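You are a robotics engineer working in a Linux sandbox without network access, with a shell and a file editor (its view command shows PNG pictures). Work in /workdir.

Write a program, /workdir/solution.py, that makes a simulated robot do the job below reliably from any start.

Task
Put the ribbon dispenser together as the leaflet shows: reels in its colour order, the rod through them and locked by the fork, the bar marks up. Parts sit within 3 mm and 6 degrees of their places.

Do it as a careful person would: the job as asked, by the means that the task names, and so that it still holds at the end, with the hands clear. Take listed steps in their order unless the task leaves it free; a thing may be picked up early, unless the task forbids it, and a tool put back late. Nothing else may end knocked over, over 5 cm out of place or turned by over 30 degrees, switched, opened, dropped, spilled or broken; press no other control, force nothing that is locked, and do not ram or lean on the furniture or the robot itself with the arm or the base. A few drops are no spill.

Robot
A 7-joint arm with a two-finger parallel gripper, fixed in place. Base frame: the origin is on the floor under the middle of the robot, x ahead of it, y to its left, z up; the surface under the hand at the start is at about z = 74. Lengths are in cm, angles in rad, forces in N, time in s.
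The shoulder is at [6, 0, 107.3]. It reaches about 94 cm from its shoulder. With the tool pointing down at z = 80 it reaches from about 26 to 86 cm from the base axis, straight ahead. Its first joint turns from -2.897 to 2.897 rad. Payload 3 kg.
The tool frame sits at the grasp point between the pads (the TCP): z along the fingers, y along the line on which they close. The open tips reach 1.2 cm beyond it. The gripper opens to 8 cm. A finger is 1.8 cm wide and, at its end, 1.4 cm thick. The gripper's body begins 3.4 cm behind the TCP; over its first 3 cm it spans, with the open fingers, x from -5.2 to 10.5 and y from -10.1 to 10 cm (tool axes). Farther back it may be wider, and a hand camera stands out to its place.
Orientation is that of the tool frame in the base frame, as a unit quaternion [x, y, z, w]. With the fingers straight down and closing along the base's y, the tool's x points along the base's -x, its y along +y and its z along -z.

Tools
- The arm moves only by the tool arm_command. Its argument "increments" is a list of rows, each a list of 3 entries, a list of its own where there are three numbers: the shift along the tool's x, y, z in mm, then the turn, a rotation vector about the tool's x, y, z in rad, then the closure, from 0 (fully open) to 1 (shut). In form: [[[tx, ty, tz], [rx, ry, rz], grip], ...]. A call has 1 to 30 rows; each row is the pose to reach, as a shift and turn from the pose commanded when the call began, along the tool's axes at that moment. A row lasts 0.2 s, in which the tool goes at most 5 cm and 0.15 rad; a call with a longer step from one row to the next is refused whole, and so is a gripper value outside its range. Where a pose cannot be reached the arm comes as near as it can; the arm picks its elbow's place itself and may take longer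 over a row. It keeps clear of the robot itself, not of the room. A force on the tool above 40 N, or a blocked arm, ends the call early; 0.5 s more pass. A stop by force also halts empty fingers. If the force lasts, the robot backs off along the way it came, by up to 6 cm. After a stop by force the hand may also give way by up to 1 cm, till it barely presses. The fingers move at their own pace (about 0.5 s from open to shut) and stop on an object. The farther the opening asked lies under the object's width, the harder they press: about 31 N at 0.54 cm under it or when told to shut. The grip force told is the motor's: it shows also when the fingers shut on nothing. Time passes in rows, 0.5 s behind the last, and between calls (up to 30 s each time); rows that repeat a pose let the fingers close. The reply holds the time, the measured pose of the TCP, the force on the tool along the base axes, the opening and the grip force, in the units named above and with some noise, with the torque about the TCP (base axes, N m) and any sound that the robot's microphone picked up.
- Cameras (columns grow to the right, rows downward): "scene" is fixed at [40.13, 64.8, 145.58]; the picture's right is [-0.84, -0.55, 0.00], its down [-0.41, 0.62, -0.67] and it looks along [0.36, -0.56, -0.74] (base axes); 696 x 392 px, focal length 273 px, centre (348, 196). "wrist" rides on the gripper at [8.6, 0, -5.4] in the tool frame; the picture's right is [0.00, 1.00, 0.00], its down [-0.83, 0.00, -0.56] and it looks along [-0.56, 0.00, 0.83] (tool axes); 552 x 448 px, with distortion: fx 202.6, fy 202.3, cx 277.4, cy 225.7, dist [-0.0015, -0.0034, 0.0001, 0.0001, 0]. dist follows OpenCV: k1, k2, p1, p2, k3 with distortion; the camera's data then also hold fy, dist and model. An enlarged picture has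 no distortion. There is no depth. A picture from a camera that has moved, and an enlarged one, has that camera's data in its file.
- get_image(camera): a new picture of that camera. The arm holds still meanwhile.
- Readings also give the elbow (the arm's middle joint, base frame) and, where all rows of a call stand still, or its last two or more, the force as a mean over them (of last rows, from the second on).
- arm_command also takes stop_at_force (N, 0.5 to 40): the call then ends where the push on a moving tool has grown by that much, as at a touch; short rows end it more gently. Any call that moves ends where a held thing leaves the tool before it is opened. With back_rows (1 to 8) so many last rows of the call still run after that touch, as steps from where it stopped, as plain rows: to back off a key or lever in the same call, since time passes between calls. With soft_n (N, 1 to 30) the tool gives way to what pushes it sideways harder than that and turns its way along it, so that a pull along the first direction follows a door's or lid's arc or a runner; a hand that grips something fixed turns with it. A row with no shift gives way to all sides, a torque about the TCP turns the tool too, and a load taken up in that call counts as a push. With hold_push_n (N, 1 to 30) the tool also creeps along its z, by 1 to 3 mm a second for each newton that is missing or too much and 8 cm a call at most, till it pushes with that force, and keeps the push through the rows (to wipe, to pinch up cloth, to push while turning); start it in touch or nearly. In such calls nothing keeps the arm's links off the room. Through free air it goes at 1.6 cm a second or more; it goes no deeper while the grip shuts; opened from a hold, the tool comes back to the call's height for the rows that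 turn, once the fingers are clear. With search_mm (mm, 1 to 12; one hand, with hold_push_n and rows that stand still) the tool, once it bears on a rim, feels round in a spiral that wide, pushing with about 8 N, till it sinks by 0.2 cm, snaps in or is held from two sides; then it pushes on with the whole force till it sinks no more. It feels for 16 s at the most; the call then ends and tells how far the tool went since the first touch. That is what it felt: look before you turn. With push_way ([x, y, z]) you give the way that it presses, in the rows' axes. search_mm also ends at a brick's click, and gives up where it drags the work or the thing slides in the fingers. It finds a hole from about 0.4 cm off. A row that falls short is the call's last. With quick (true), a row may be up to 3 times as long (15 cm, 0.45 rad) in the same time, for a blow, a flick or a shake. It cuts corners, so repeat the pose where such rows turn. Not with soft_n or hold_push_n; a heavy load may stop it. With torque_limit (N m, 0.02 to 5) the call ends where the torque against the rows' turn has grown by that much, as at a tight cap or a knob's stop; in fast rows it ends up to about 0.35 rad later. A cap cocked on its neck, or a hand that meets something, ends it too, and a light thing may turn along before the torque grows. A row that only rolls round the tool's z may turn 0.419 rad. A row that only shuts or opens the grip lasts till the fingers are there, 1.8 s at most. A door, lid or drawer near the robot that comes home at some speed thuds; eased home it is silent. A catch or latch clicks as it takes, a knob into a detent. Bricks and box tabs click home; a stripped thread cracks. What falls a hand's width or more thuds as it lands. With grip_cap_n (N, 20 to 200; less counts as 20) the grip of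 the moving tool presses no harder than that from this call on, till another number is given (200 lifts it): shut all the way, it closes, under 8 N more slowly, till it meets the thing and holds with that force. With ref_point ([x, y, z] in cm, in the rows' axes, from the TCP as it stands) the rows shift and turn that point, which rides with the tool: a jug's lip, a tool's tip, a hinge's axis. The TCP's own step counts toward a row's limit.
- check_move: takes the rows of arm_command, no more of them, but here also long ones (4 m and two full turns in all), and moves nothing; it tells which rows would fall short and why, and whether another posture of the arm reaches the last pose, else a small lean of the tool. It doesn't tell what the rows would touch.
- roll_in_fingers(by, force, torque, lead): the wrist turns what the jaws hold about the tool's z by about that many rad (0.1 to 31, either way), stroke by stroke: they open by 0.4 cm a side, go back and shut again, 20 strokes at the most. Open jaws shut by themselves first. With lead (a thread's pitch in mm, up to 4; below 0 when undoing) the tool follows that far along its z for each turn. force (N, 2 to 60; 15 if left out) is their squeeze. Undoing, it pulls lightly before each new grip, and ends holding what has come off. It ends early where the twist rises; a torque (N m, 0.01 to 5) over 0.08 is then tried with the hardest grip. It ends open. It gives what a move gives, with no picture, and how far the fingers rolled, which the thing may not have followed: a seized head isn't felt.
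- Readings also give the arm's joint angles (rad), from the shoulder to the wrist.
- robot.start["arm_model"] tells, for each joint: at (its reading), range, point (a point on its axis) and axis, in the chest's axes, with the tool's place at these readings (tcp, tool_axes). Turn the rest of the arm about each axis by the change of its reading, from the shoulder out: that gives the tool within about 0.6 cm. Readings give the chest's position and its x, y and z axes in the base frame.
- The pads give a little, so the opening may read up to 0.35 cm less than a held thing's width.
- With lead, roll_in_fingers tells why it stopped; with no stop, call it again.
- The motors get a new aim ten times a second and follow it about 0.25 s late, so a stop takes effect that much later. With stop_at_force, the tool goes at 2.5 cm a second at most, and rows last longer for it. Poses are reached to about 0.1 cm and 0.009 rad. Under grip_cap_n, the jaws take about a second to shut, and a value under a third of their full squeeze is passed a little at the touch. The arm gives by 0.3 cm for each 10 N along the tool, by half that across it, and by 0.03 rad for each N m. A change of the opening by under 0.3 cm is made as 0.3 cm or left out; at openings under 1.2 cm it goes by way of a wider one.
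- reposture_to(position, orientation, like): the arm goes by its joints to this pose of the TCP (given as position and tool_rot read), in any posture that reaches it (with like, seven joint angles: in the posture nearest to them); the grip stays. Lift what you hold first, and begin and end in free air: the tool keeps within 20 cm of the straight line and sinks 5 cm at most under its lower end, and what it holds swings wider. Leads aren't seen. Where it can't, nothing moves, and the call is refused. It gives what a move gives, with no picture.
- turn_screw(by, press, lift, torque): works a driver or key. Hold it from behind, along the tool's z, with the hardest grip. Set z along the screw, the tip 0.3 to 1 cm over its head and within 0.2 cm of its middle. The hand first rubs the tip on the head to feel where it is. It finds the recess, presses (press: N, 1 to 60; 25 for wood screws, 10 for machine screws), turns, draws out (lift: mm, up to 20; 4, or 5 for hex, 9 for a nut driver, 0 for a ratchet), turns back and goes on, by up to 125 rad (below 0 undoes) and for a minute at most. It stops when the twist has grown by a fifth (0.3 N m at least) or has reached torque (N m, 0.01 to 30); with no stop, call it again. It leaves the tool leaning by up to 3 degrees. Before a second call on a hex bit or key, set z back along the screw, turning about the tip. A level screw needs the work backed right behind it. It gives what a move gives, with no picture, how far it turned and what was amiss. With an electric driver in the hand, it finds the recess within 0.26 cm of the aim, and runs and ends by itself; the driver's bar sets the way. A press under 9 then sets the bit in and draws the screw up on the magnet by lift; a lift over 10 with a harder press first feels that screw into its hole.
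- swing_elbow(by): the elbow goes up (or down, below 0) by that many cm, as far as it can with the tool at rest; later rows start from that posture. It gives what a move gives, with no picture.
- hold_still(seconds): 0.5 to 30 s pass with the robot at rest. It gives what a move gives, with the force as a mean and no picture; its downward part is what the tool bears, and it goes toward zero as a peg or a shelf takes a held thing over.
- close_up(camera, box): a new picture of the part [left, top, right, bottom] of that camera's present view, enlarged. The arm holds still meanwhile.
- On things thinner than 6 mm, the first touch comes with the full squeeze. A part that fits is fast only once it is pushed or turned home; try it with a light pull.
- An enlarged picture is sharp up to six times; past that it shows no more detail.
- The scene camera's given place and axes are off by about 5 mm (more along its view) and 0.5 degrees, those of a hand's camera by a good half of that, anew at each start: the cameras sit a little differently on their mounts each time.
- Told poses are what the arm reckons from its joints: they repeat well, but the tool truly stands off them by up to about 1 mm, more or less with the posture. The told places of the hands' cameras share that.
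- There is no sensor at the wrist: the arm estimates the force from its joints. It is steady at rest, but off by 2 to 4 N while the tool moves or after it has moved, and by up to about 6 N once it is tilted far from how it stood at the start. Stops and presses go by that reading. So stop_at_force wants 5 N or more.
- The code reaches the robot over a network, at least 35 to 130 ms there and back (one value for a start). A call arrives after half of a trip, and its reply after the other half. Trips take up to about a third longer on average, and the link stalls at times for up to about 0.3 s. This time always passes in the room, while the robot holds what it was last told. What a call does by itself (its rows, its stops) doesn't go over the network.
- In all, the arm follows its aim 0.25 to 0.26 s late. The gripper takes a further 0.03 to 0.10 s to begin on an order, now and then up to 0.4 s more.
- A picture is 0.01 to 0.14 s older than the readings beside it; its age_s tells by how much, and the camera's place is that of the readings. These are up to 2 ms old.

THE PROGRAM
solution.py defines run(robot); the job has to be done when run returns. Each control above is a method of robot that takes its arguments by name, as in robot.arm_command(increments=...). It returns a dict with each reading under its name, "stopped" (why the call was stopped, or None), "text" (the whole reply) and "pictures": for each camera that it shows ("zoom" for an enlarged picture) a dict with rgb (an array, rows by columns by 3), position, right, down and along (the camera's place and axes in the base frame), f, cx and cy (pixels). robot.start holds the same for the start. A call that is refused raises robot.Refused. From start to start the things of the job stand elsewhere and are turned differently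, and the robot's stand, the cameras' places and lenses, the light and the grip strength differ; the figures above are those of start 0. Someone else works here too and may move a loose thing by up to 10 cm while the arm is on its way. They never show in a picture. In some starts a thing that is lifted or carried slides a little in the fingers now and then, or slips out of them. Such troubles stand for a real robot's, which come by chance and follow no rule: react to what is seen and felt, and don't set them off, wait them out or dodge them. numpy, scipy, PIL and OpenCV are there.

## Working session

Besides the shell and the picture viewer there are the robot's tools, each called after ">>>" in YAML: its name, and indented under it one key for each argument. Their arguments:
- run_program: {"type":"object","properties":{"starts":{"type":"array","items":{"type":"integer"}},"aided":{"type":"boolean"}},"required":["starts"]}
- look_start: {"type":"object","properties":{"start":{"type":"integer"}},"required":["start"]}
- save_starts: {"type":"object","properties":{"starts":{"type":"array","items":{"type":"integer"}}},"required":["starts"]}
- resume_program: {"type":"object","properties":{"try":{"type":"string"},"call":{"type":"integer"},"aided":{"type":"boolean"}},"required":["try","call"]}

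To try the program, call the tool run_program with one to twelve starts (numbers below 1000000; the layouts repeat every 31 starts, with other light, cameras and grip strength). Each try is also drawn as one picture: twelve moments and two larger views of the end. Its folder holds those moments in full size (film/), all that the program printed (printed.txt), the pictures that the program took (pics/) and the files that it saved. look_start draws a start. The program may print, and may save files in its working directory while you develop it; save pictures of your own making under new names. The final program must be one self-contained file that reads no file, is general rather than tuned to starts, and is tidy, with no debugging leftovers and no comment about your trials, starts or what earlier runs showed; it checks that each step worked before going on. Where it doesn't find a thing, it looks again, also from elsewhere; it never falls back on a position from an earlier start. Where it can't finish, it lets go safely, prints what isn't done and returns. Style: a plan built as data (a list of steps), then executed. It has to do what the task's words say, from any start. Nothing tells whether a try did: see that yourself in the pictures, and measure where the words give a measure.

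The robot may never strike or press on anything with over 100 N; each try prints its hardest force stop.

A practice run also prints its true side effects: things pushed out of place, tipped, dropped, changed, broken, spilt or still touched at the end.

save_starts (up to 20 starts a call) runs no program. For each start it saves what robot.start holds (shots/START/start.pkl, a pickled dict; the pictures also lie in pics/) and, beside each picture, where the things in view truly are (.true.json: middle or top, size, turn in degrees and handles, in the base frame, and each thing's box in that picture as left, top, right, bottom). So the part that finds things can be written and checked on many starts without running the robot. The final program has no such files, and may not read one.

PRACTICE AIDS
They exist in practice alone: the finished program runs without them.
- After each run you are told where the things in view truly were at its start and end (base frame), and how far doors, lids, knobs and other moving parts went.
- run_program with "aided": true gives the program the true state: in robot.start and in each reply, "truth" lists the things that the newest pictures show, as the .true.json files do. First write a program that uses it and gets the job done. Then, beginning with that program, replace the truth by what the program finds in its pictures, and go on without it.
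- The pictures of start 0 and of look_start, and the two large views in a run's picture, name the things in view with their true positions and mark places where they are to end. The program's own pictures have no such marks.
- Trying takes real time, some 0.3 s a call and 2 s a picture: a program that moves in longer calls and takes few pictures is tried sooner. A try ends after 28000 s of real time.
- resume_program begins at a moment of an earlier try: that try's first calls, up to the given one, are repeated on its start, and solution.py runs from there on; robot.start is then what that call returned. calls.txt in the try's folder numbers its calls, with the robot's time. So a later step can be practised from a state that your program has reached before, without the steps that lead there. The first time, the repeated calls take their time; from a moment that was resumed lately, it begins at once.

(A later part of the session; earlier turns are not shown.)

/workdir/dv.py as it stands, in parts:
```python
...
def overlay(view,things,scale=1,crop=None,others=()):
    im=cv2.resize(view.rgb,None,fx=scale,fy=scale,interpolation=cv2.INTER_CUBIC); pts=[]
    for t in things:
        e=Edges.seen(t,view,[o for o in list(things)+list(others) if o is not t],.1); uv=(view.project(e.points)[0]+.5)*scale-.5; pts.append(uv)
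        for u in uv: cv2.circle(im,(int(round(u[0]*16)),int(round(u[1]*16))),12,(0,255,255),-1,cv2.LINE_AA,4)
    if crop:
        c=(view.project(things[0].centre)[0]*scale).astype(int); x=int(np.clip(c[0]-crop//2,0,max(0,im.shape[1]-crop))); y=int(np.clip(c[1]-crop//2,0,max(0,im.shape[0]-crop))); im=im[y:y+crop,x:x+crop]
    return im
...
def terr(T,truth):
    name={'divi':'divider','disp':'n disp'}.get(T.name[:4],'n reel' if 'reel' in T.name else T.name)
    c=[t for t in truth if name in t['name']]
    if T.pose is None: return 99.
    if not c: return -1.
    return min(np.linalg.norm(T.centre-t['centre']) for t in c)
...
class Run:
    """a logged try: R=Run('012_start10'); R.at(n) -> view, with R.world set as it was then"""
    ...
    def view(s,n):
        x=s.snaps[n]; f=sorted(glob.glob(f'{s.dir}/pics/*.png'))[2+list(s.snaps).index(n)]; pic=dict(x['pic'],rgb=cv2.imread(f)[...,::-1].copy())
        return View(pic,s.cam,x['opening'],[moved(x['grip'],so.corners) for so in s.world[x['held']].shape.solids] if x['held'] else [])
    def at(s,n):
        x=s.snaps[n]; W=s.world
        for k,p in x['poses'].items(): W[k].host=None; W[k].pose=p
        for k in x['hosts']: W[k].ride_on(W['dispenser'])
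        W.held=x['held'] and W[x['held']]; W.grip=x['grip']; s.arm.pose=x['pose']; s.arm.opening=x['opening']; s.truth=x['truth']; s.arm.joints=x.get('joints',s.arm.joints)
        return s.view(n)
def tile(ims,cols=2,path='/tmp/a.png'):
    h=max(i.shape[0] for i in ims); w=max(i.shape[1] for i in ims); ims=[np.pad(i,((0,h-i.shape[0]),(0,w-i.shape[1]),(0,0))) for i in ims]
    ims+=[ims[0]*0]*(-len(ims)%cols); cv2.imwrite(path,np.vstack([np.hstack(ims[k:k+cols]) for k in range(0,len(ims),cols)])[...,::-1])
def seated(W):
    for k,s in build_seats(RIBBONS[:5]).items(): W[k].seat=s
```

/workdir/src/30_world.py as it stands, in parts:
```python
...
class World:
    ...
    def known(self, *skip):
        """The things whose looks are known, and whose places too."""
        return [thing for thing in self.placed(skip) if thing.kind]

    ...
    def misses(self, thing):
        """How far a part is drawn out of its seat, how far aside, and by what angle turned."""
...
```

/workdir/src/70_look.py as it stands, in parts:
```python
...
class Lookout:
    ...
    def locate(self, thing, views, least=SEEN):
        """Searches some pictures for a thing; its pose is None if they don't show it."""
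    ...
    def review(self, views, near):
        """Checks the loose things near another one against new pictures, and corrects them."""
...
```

```bash
cd /workdir && cat dv.py /tmp/r.py lg.sh; cat src/25_kinds.py
```

```text
"""offline helpers on collected data"""
import sys,pickle,glob,time,cv2,numpy as np
sys.path.insert(0,'/workdir')
import prog as P
from prog import *
from dev import show
np.set_printoptions(precision=3,suppress=True,linewidth=200)
STARTS=[0,1,3,4,6,7,10,11,12,13,14,19]
PAL=np.array([(200,158,102),(90,40,20),(90,120,140),(255,255,255),(100,100,100),(0,0,0),(0,0,0),(255,0,0),(255,130,190),(255,255,0),(0,200,0),(0,60,255),(150,0,220),(128,128,128),(0,90,90)],np.uint8)
class Data:
    def __init__(s,n):
        d=pickle.load(open(glob.glob(f'/workdir/runs/01[01]_start{n}/data.pkl')[0],'rb')); s.start=d['start']; s.truth=d['truth']; s.log=d['log']
        s.world=World(); s.arm=Arm(s,s.world); s.cam=Camera(s,s.arm); s.views=[]
        for tag,pic,op,pose,meas,q in s.log:
            v=View(pic,s.cam,op); v.tag=tag; v.cmd=pose; v.meas=meas; s.views.append(v)
    def tagged(s,*t): return [v for v in s.views if any(v.tag==x or (x.endswith('*') and v.tag.startswith(x[:-1])) for x in t)]
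    def true(s,n): return [t for t in s.truth if n in t['name']]
def overlay(view,things,scale=1,crop=None,others=()):
    im=cv2.resize(view.rgb,None,fx=scale,fy=scale,interpolation=cv2.INTER_CUBIC); pts=[]
    for t in things:
        e=Edges.seen(t,view,[o for o in list(things)+list(others) if o is not t],.1); uv=(view.project(e.points)[0]+.5)*scale-.5; pts.append(uv)
        for u in uv: cv2.circle(im,(int(round(u[0]*16)),int(round(u[1]*16))),12,(0,255,255),-1,cv2.LINE_AA,4)
    if crop:
        c=(view.project(things[0].centre)[0]*scale).astype(int); x=int(np.clip(c[0]-crop//2,0,max(0,im.shape[1]-crop))); y=int(np.clip(c[1]-crop//2,0,max(0,im.shape[0]-crop))); im=im[y:y+crop,x:x+crop]
    return im
def grid(z):
    a=np.arange(-110,130,1.); return np.dstack([*np.meshgrid(a,a),np.full((len(a),)*2,z)])
def calibrated(n):
    d=Data(n); d.cam.offset,d.cam.error,d.D=pickle.load(open('/workdir/cal.pkl','rb'))[n]; d.cam.doubt=0.15; return d
def true_pose(t,shape):
    p=shift(*t['centre'])@turn('z',t['yaw'])
    if t['tilt']==90: p=p@turn('y',90)
    return p@shift(*-shape.centre)
def balanced(v):
    wood=table_colour(v.rgb); cast=v.camera.wood; b=1.0 if wood is None else wood[:2].sum()/cast[:2].sum()
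    return cv2.GaussianBlur(np.float32(v.rgb),(0,0),0.6)*WOOD_RGB/cast/b
def tune(factory,p,cases,steps=(.2,.1,.05),spread=LEVEL):
    """cases: list of [pose, views, others]; coordinate ascent on edges met"""
    def score(p,realign=False):
        sh=factory(**p); tot=0
        for c in cases:
            T=Thing('',sh,c[0])
            if realign: align(T,c[1],c[2],spread,.3); c[0]=T.pose
            e=Edges.joined([Edges.seen(T,v,c[2],.2) for v in c[1]])
            tot+=((e.strengths*np.exp(-.5*(e.offsets/np.hypot(e.blur,w)[:,None])**2)).max(1)-.1)@e.weights
        return tot
    for st in steps:
        w=st/3; best=score(p,True)
        for k in p:
            for sg in(1,-1):
                while True:
                    q=dict(p); q[k]=round(q[k]+sg*st,3); s=score(q)
                    if s<=best: break
                    best,p=s,q
        print(round(best),p)
    return p
def terr(T,truth):
    name={'divi':'divider','disp':'n disp'}.get(T.name[:4],'n reel' if 'reel' in T.name else T.name)
    c=[t for t in truth if name in t['name']]
    if T.pose is None: return 99.
    if not c: return -1.
    return min(np.linalg.norm(T.centre-t['centre']) for t in c)
def stocked(n):
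    d=calibrated(n); W=d.world; d.look=L=Lookout(W,d.arm,d.cam); L.overviews=[d.cam.first]+d.tagged('over'); L.map_table(); L.take_stock([t for t in W.things.values() if t.kind]); return d
def topmap(W,s=5):
    im=np.full((170*s,130*s,3),60,np.uint8)
    for t in sorted(W.placed(),key=lambda t:t.name!='table'):
        for so in t.shape.solids:
            p=moved(t.pose,so.corners); fill_hull(im,np.c_[p[:,0]+10,110-p[:,1]]*s,(PAL[COLOURS.index(so.colour)].tolist() if so.colour else (170,140,100) if t.name=='table' else (90,90,90)))
    cv2.circle(im,(10*s,110*s),85*s,(0,255,255),1); return im
_WORLDS=None
class FakeRobot:
    def __init__(s,start): s.start=start
def offline(n):
    """world + arm from worlds.pkl (no pictures)"""
    global _WORLDS
    _WORLDS=_WORLDS or pickle.load(open('/workdir/worlds.pkl','rb'))
    st=pickle.load(open(f'/workdir/shots/{n}/start.pkl','rb')); W=World()
    for name,(pose,solids) in _WORLDS[n].items():
        if name in W.things: W[name].pose=pose
        else: W.add(Thing(name,Shape([Solid(c,'ink' if name=='clutter' else None) for c in solids]),pose,berth=.3 if name=='walls' else 0))
    t=W['table']; W.hub=moved(t.pose,(45,max(0,t.shape.low[1]+45),0)); W.table_top=t.pose[2,3]
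    return W,Arm(FakeRobot(st),W)
class Run:
    """a logged try: R=Run('012_start10'); R.at(n) -> view, with R.world set as it was then"""
    def __init__(s,name):
        s.dir=f'/workdir/runs/{name}'; d=pickle.load(open(s.dir+'/snaps.pkl','rb')); s.snaps={x['n']:x for x in d['snaps']}
        s.start=pickle.load(open('/workdir/shots/0/start.pkl','rb')); s.world=W=World()
        for name,(pose,solids) in d['world'].items():
            if name not in W.things: W.add(Thing(name,Shape([Solid(c,'ink' if name=='clutter' else None) for c in solids]),pose,berth=.3 if name=='walls' else 0))
        t=W['table']; W.hub=moved(t.pose,(45,max(0,t.shape.low[1]+45),0)); W.table_top=t.pose[2,3]
        s.arm=Arm(s,W); s.cam=Camera(s,s.arm); s.look=Lookout(W,s.arm,s.cam); s.cam.doubt=.12; s.planner=Planner(W,s.arm)
        last=d['snaps'][-1]; s.cam.error,s.cam.offset,s.cam.wood=last['error'],last['offset'],last['wood']
    def view(s,n):
        x=s.snaps[n]; f=sorted(glob.glob(f'{s.dir}/pics/*.png'))[2+list(s.snaps).index(n)]; pic=dict(x['pic'],rgb=cv2.imread(f)[...,::-1].copy())
        return View(pic,s.cam,x['opening'],[moved(x['grip'],so.corners) for so in s.world[x['held']].shape.solids] if x['held'] else [])
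    def at(s,n):
        x=s.snaps[n]; W=s.world
        for k,p in x['poses'].items(): W[k].host=None; W[k].pose=p
        for k in x['hosts']: W[k].ride_on(W['dispenser'])
        W.held=x['held'] and W[x['held']]; W.grip=x['grip']; s.arm.pose=x['pose']; s.arm.opening=x['opening']; s.truth=x['truth']; s.arm.joints=x.get('joints',s.arm.joints)
        return s.view(n)
def tile(ims,cols=2,path='/tmp/a.png'):
    h=max(i.shape[0] for i in ims); w=max(i.shape[1] for i in ims); ims=[np.pad(i,((0,h-i.shape[0]),(0,w-i.shape[1]),(0,0))) for i in ims]
    ims+=[ims[0]*0]*(-len(ims)%cols); cv2.imwrite(path,np.vstack([np.hstack(ims[k:k+cols]) for k in range(0,len(ims),cols)])[...,::-1])
def seated(W):
    for k,s in build_seats(RIBBONS[:5]).items(): W[k].seat=s
import sys; sys.path.insert(0,'/workdir')
from dv import *
for run,ns,name in [('015_start0',(341,343),'rod'),('015_start0',(330,332),'rod'),('015_start6',(352,354),'rod'),('015_start6',(383,385),'rod'),('015_start7',(360,362),'rod'),('015_start7',(376,378),'rod'),('015_start7',(486,488),'fork'),('015_start7',(497,499),'fork'),('015_start0',(286,288),'blue reel')]:
    R=Run(run); W=R.world; seated(W); R.at(ns[1]); V=[R.view(n) for n in ns]; T=W[name]; R.look.review(V,T); R.look.locate(T,V); print(run,name,terr(T,R.truth).round(2),np.array(W.misses(T)))
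#!/bin/bash
# lg.sh run from to : log lines between two call numbers
sed 's/the force on the tool changed by as much as was asked; the commanded po/force/; s/stopped: stopped in/stop/' runs/$1/log.txt | awk -v a=$2 -v b=${3:-99999} '$1>=a && $1<=b' | cut -c1-140 | tr -s ' '
# ------------------------------------------------------------------------------------ kinds

PAD = np.array([(x, 0, z) for x in np.linspace(-0.85, 0.85, 18) for z in np.linspace(-0.55, 1.15, 18)])


@dataclass(eq=False)
class Grip:
    tool: np.ndarray    # the tool's pose in the thing's frame
    width: float
    cost: float
    seats: bool         # it holds the thing exactly enough to put it into its seat


@dataclass
class Pinch:
    """Two opposite sides of a box, by which the fingers can hold a thing near some spots."""
    axis: int
    sides: Solid
    spots: list
    cost: float = 0.0
    seats: bool = False
    square: bool = False                    # the fingers come square on, from the thing's top
    depths: tuple = (0.3, 0.6, 0.85, 1.1)   # how far beyond the TCP a spot may lie

    def grips(self):
        low, high = self.sides.corners.min(0), self.sides.corners.max(0)
        closing = [turn("z", -90), SAME, turn("x", 90)][self.axis] @ turn("y", 180)
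        leans, asides = ([0], [0]) if self.square else (range(0, 360, 10), (-0.45, 0, 0.45))
        turns = [closing @ turn("y", lean) @ turn("z", flip) for lean in leans for flip in (0, 180)]
        tools = [shift(*spot) @ each @ shift(aside, 0, -depth)
                 for spot, each, aside, depth in itertools.product(self.spots, turns, asides, self.depths)]
        pads = np.array([moved(tool, PAD) for tool in tools])
        holds = np.all((pads >= low) & (pads <= high), axis=2).mean(1)
        return [Grip(tool, (high - low)[self.axis], self.cost - np.log(hold), self.seats)
                for tool, hold in zip(tools, holds / holds.max()) if hold > 0.07]


@dataclass(eq=False)
class Kind:
    """What is known beforehand of one kind of thing."""
    shape: Shape
    tell: str                     # the colour that gives it away
    rests: tuple = (np.eye(4),)   # the ways it can lie on a flat top, the handiest first
    twins: tuple = (np.eye(4),)   # moves after which it looks much the same
    anchor: np.ndarray = None     # where that colour is, if not all over
    level: bool = False           # it always stands flat on the table
    round: bool = False           # it is the same all round its x axis
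    reversible: bool = True       # it is the same after half a turn about its z axis
    pinches: tuple = ()

    def __post_init__(self):
        self.anchor = self.shape.centre if self.anchor is None else self.anchor
        self.rests = [raised(rest, -moved(rest, self.shape.corners)[:, 2].min())
                      for rest in self.rests]

    @cached_property
    def grips(self):
        return [grip for pinch in self.pinches for grip in pinch.grips()]

    def alike(self, pose):
        """The poses that can't be told from this one."""
        poses = [pose, pose @ turn("z", 180)] if self.reversible else [pose]
        if not self.round:
            return poses
        return [each @ turn("x", spin - heading(each[2, [2, 1]]))
                for each in poses for spin in range(0, 360, 15)]


def about(point, rotation):
    return shift(*point) @ rotation @ shift(*-np.array(point))


def along(axis, *places):
    return [axis * place for place in places]


SAME = np.eye(4)
DISPENSER = Kind(dispenser_shape(), "walnut", level=True,
                 twins=(SAME, about((-0.7, -1.1, 0), turn("z", 180))))
BOARD = Kind(board_shape(), "slate", twins=(SAME, turn("z", 180)), level=True)
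TRAY = Kind(tray_shape(), "slate", twins=(SAME, turn("z", 90)), level=True)
LEAFLET = Kind(leaflet_shape(), "walnut", anchor=moved(PAGE, (10, 6.7, 0)), level=True)

DIVIDER = Kind(
    divider_shape(), "pale", rests=(SAME, turn("y", 90)), twins=(SAME, turn("y", 180)),
    pinches=(Pinch(1, box(0.2, 3.35, 2), along(Z, 1.2), seats=True, square=True),
             Pinch(0, box(0.2, 3.35, 2), along(Z, 1.6), 0.6, seats=True, square=True),
             Pinch(1, box(0.2, 3.35, 2), along(Z, -1.2, 0, 1.2), 0.3),
             Pinch(0, box(0.2, 3.35, 2), [(0, y, z) for y in (-2.4, 0, 2.4) for z in (-1.2, 1.6)],
                   0.3, depths=(0.4, 0.9))))
REEL_PINCHES = (Pinch(1, box(0.96, 2.54, 0.5), [0 * X], seats=True, square=True, depths=(0.6,)),
                Pinch(1, box(0.96, 2.54, 0.5), along(X, -0.4, 0, 0.4), 0.2, depths=(0.3, 0.6)),
                Pinch(0, box(1.1, 2, 2), along(Z, 1.6), 0.4, square=True))
REELS = {colour: Kind(reel_shape(colour), colour, rests=(SAME, turn("y", 90)), round=True,
                      pinches=REEL_PINCHES) for colour in RIBBONS}
ROD = Kind(
    rod_shape(), "black", rests=(turn("y", -2.2),), anchor=10.3 * X, round=True, reversible=False,
    pinches=(Pinch(1, box(8.9, 0.43, 0.3), along(X, 7.4, 5, 2.6), seats=True, square=True,
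                   depths=(0.3,)),
             Pinch(1, box(8.9, 0.43, 0.3), along(X, 7.4, 5, 1, -4), 0.2, depths=(0.6, 0.85)),
             Pinch(1, box((8.9, 11.7), 1.2, 0.4), along(X, 10.3), 0.4, depths=(0.3, 0.6)),
             Pinch(0, box((8.9, 11.7), 0.9, (0.5, 1.2)), [(10.3, 0, 0.9)], 1.0, square=True,
                   depths=(0.9,))))
FORK = Kind(
    fork_shape(), "red", rests=(turn("y", 90), turn("x", 90), turn("y", 180), SAME),
    twins=(SAME, turn("x", 180)),
    pinches=(Pinch(0, box(0.65, 1.2, (0.8, 2.6)), along(Z, 1.7), seats=True),
             Pinch(1, box(0.65, 1.2, (0.8, 2.6)), along(Z, 1.7, 2.1), 0.2, seats=True),
             Pinch(1, box(0.21, 1.2, (-2.35, 0.8)), along(Z, -1.2), 1.0),
             Pinch(2, box(0.21, 1.0, 2.6), [0 * X], 1.0)))
BAR = Kind(
    bar_shape(), "yellow", rests=(SAME, turn("y", 90), turn("x", 90)),
    twins=[turn("x", roll) for roll in (0, 90, 180, 270)],
    pinches=(Pinch(1, box(8.5, 0.9, 0.7), along(Z, 0.7), seats=True, square=True, depths=(0.8,)),
             *(Pinch(axis, box(8.5, 0.9, 0.7), along(X, -6, 0, 6), 0.2) for axis in (1, 2))))

DIVIDERS = [f"divider {number}" for number in (1, 2, 3, 4)]
CAST = [("dispenser", DISPENSER), ("leaflet", LEAFLET), ("board", BOARD), ("tray", TRAY),
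        ("bar", BAR), *((f"{colour} reel", REELS[colour]) for colour in RIBBONS),
        *((name, DIVIDER) for name in DIVIDERS), ("rod", ROD), ("fork", FORK)]
```

```bash
cd /workdir && cat src/60_fit.py | head -200
```

```text
# ---------------------------------------------------------------------------------- fitting

def agreement_table():
    """How much each colour seen (column) speaks for each colour expected (row)."""
    index = COLOURS.index
    table = np.full((len(COLOURS), len(COLOURS) + 2), -0.5, np.float32)
    table[:, UNKNOWN], table[index("slate")], table[index("ink")] = -0.1, 0.0, 1.0
    table[:, index("wood")], table[:, UNSEEN] = -1.0, 0.0
    np.fill_diagonal(table, 1.0)
    for expected, seen, worth in [("walnut", "black", 0.3), ("slate", "black", 0.3),
                                  ("slate", "grey", 0.5), ("pale", "grey", 0.6),
                                  ("black", "grey", 0.5), ("ink", "pale", -2.0),
                                  ("walnut", "pale", -0.2), ("walnut", "grey", -0.1)]:
        table[index(expected), index(seen)] = worth
    return table


AGREEMENT = agreement_table()
LEVEL = np.array([3, 3, 0.004, 1e-4, 1e-4, 0.3])   # how far a pose may be off: cm, then rad
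LOOSE = np.array([1, 1, 1, 0.3, 0.3, 0.3])
IN_HAND = np.array([0.4, 0.08, 0.4, 0.02, 0.15, 0.02])   # along the tool's axes


@dataclass
class Support:
    """How much of what should show of a thing does show: lengths of edge, or areas."""
    met: float
    due: float

    @property
    def share(self):
        return self.met / max(self.due, 1e-6)


def eye_of(view, pose):
    return moved(inverse(pose), view.eye[:3, 3])


def in_sight(points, view, things):
    """Which points are in the picture and hidden by none of the things."""
    sight = view.at(view.open_pixels, view.project(points)[0], False)
    for thing in things:
        if sight.any():
            local = moved(inverse(thing.pose), points[sight])
            sight[sight] = ~thing.shape.hides(local, eye_of(view, thing.pose))
    return sight


def colour_match(thing, views, others):
    """How much of the thing's visible faces has its colours."""
    points, normals, colours, area = thing.shape.skin
    good = bad = 0.0
    for view in views:
        facing = np.sum(unit(eye_of(view, thing.pose) - points) * normals, 1).clip(0) * area
        placed = moved(thing.pose, points)
        facing *= in_sight(placed, view, [thing, *others])
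        pixels = view.project(placed)[0]
        worth = np.max([AGREEMENT[colours, view.at(view.labels, pixels + slip, UNSEEN)]
                        for slip in ((0, 0), (1, 0), (-1, 0), (0, 1), (0, -1))], axis=0)
        good, bad = good + facing @ (worth > 0), bad + facing @ np.clip(-2 * worth, 0, 1)
    return Support(good, good + bad)


def marks_match(bar, views, others):
    """Up to 1 if the bar's marks show where its pose has them; down to -1 if that face is blank."""
    line = moved(bar.pose, np.linspace((-5.6, 0, 0.7), (5.6, 0, 0.7), 160))
    verdicts = [0.1 * bar.pose[2, 2]]
    for view in views:
        pixels, depths = view.project(line)
        shown = in_sight(line, view, [bar, *others]) & (view.f / depths > 7)
        if shown.sum() > 40 and unit(eye_of(view, bar.pose))[2] > 0.3:
            tone = view.at(view.rgb[..., :2].mean(2), pixels[shown], 0)
            ripple = np.median(np.abs(tone - ndimage.gaussian_filter1d(tone, 4))) / tone.mean()
            verdicts.append(np.clip(np.log2(ripple / 0.025 + 1e-6), -1, 1))
    return np.mean(verdicts)


def account_for(view, world, skip=()):
    """The pixels whose colours the room and the known things explain, and those things' depths."""
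    whitish = AGREEMENT[COLOURS.index("pale")][view.labels] > 0
    explained = whitish & ~world.on_table(view.ground(world.table_top), 0.3)
    nearest = np.full(explained.shape, np.inf)
    for thing in world.placed(skip):
        if thing.shape.colours:
            depths = view.depths(thing)
            cover = cv2.dilate(np.uint8(depths < np.inf), np.ones((3, 3), np.uint8)) > 0
            explained |= cover & (AGREEMENT[thing.shape.colours] >= 0.5).any(0)[view.labels]
            nearest = np.minimum(nearest, depths) if thing.kind else nearest
    return explained, nearest


class Search:
    """Finds poses at which a thing would give the colours that some pictures show."""

    def __init__(self, thing, views, world):
        self.kind, self.views, self.world = thing.kind, views, world
        self.random = np.random.default_rng(0)
        points, normals, colours, area = thing.shape.skin
        self.points, self.normals, self.area = points[::2], normals[::2], 2 * area
        self.colours, self.layers = np.unique(colours[::2], return_inverse=True)
        skip = [thing, *(other for other in world.known() if other.host is thing)]
        self.explained, self.depths = zip(*(account_for(view, world, skip) for view in views))

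    def evidence(self, colour):
        """For each picture, how much each pixel speaks for the thing having this colour there."""
        return [np.minimum(AGREEMENT[colour][view.labels], ~explained)
                for view, explained in zip(self.views, self.explained)]

    def spots(self, count=3):
        """The likeliest places on the table, by the thing's telling colour."""
        axis = np.arange(-100.0, 101.0)
        grid = np.dstack([*np.meshgrid(axis, axis), np.full((201, 201), self.world.table_top + 2)])
        shows = sum(view.at(evidence.clip(0) ** 3, view.project(grid)[0], 0) for view, evidence
                    in zip(self.views, self.evidence(COLOURS.index(self.kind.tell))))
        size = 4.0 if self.kind.level else 1.2
        allowed = self.world.on_table(grid, -1) & (np.hypot(grid[..., 0], grid[..., 1]) < 96)
        heat = ndimage.gaussian_filter(shows * allowed, size)
        peaks = (heat == ndimage.maximum_filter(heat, int(2 * size + 3))) & (heat > 0.03)
        return grid[peaks][np.argsort(-heat[peaks])[:count]]

    def guesses(self, spot, rest, count=1200):
        """Poses in which the thing could rest in one way near a spot."""
        kind, random = self.kind, self.random
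        poses = np.tile(rest, (count, 1, 1))
        yaws = Rotation.from_euler("z", random.uniform(0, 2 * np.pi, (count, 1)))
        poses[:, :3, :3] = yaws.as_matrix() @ poses[:, :3, :3]
        places = spot + random.normal(size=(count, 3)) * (2.0 if kind.level else 0.8)
        poses[:, :2, 3] = (places - poses[:, :3, :3] @ kind.anchor)[:, :2]
        poses[:, 2, 3] += self.world.table_top
        if not kind.level:
            poses[:, 2, 3] += random.choice((0, 0, 0, 0.6, 0.6, 1.4, 2, 3.2, 5.4), count)
        return poses

    def best(self, guesses):
        """The best score and its pose, bred from the best of some guesses."""
        kind, guesses = self.kind, np.array(guesses)
        rotations = guesses[:, :3, :3]
        anchors = guesses[:, :3, 3] + rotations @ kind.anchor
        tilting = 0.0 if kind.level else 1.0
        spread = np.r_[1, 1, tilting, np.array([tilting, tilting, 1]) / kind.shape.radius]
        coarse, fine = (self._maps(blur, anchors.mean(0)) for blur in (0.5, 0.12))
        brood = 1
        for maps, kept, size in [(coarse, 40, 0.7), (coarse, 30, 0.5), (coarse, 20, 0.4),
                                 (fine, 12, 0.3), (fine, 8, 0.2), (fine, 4, 0.12), (fine, 2, 0.07),
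                                 (fine, 1, 0.0)]:
            scores = self._scores(rotations, anchors - rotations @ kind.anchor, maps).reshape(-1, brood)
            winners = (scores.argmax(1) + brood * np.arange(len(scores)))[np.argsort(-scores.max(1))]
            brood = 25
            parents = np.repeat(winners[:kept], brood)
            steps = self.random.normal(size=(len(parents), 6)) * spread * size
            steps[::brood] = 0
            rotations = Rotation.from_rotvec(steps[:, 3:]).as_matrix() @ rotations[parents]
            anchors = anchors[parents] + steps[:, :3]
            corners = (kind.shape.corners - kind.anchor) @ rotations.transpose(0, 2, 1)
            anchors[:, 2] += tilting * (self.world.depth(corners + anchors[:, None]).max(1) - 0.25).clip(0)
        return scores.max(), make_pose(anchors[0] - rotations[0] @ kind.anchor, rotations[0])

    def _maps(self, blur, place):
        widths = [blur * view.f / np.linalg.norm(view.eye[:3, 3] - place) for view in self.views]
        return [np.array([cv2.GaussianBlur(layer, (0, 0), width) for layer in layers])
                for width, *layers in zip(widths, *map(self.evidence, self.colours))]

    def _scores(self, rotations, positions, maps):
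        scores = np.zeros(len(positions))
        points = np.float32(self.points @ rotations.transpose(0, 2, 1) + positions[:, None])
        for view, layers, nearest in zip(self.views, maps, self.depths):
            toward = np.einsum("nij,ni->nj", rotations, unit(view.eye[:3, 3] - positions))
            pixels, depths = view.project(points)
            column, row = np.moveaxis(np.int32(pixels + 0.5), -1, 0)
            inside = (column >= 0) & (row >= 0) & (column < view.size[0]) & (row < view.size[1])
            row, column = row * inside, column * inside
            shown = (toward @ self.normals.T).clip(0) * inside * (depths < nearest[row, column] + 0.5)
            scores += np.sum(shown * layers[self.layers, row, column], 1)
        return scores * self.area


@dataclass
class Edges:
    """Points of a model's edges, each with the edges in the picture that lie across from it."""
    points: np.ndarray      # in the base frame
    ways: np.ndarray        # the direction in which a shift of the point shows
    offsets: np.ndarray     # how far that way the picture's edges lie, in cm
    strengths: np.ndarray
    blur: np.ndarray        # how exactly they can be told, in cm
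    weights: np.ndarray
    swells: np.ndarray      # how far that way the point goes if what isn't crisp looks thicker

    @classmethod
    def seen(cls, thing, view, others, reach):
        points, tangents, first, second, lengths, crisp = thing.shape.outline
        rays = unit(eye_of(view, thing.pose) - points)
        one, two, bend = (np.sum(a * b, 1) for a, b in ((first, rays), (second, rays), (first, second)))
        keep = np.where((bend > 0.85) & (bend < 0.9999), one * two < 0, np.maximum(one, two) > 0.12)
        points, tangents = moved(thing.pose, points), tangents @ thing.pose[:3, :3].T
        keep[keep] = in_sight(points[keep], view, [thing, *others])
        points, tangents, crisp = points[keep], tangents[keep], crisp[keep]
        outward = (first + second)[keep] @ thing.pose[:3, :3].T
        pixels, depths = view.project(points)
        along = unit(view.project(points + 0.01 * tangents)[0] - pixels)
        across = along[:, ::-1] * (-1, 1)
```

```bash
cd /workdir && cat > /tmp/r2.py <<'E'
import sys; sys.path.insert(0,'/workdir')
from dv import *
R=Run('015_start0'); W=R.world; seated(W); R.at(343); V=[R.view(n) for n in (341,343)]; T=W['rod']; R.look.review(V,T); R.look.locate(T,V); print(terr(T,R.truth).round(2),np.array(W.misses(T)))
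print([ (t['name'],t['centre']) for t in R.truth if 'rod' in t['name'] or 'n disp' in t['name']], T.centre, W['dispenser'].centre)
tile([overlay(v,[T,W['dispenser']],2,crop=700,others=W.known(T,W['dispenser'])) for v in V])
E
python3 /tmp/r2.py; ./lg.sh 015_start0 300 360
```

```text
    [3.7, 3.4, 3.4]
    [3.8, 3.4, 3.4]
0.24 [0.165 0.333 2.751]
[('ribbon dispenser', [63.9, 14.9, 77.2]), ('reel rod', [64.5, 13.5, 78.0])] [64.275 13.466 77.918] [63.953 14.888 77.185]
 303 536 stop row 14: force [38.41, 16.53, 75.58] [-2.9, -0.2, -2.7]
 305 539 INSTALL rod
 310 545 find rod [42.95 16.53 74.85] err[-0.15 -0.07 -0.05] q0.25(e0.73)/2 [308, 310]
 310 545 take w0.86 c0.0 2/-0 r0.18
 313 550 confirm [42.98 16.49 74.87] err[-0.12 -0.11 -0.03] q0.17(e0.65)
 317 559 took 0.78
 317 559 insert -0/-0 r0.47
 320 563 grip [-0.12 -0.04 -0.03] [-0. 0.1 -0.1] q0.31(e0.82) [ 0. -0.07 0.03]
 320 563 disp [64.73 14. 73.98] yaw -108.01 q0.05(e0.34)
 322 568 grip [-0.22 -0.05 0.01] [-0. 0.1 -0.1] q0.36(e0.66) [-0.12 -0.08 0.06]
 325 579 misses [2.99 0.06 0.2 ] [ 2.99 -0.03 -0.05]
 327 582 INSTALL rod
 332 589 find rod [63.8 10.9 77.9] err[ 0.1 -0. -0. ] q0.19(e0.64)/2 [330, 332]
 332 589 misses [2.77 0.12 0.37] [ 2.77 0.05 -0.11]
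 332 589 _press
 332 589 misses [2.77 0.12 0.37] [ 2.77 0.05 -0.11]
 335 596 disp [64.71 14.02 73.98] yaw -107.88 q0.34(e0.66)
 337 603 stop row 13: force [60.68, 1.44, 78.0] [-1.4, -2.6, -1.8]
 339 607 INSTALL rod
 343 612 find rod [64.03 13.48 77.25] err[-0.47 -0.02 -0.75] q0.15(e0.60)/2 [341, 343]
 343 612 misses [0.23 0.94 3.38] [ 0.23 -0.56 -0.75]
 343 612 take w2.40 c0.6 1/0 r0.57
 346 620 !! confirm the rod is no longer where it was
 346 620 INSTALL rod
 351 626 find rod [64.18 13.45 77.29] err[-0.32 -0.05 -0.71] q0.18(e0.66)/2 [349, 351]
 351 626 misses [0.23 0.82 2.53] [ 0.23 -0.41 -0.71]
 351 626 take w2.40 c0.6 1/0 r0.57
 354 635 !! confirm the rod is no longer where it was
 354 635 INSTALL rod
 359 641 find rod [64.13 13.44 77.25] err[-0.37 -0.06 -0.75] q0.16(e0.63)/2 [357, 359]
 359 641 misses [0.23 0.87 2.77] [ 0.23 -0.44 -0.75]
 359 641 take w2.40 c0.6 1/0 r0.57
```

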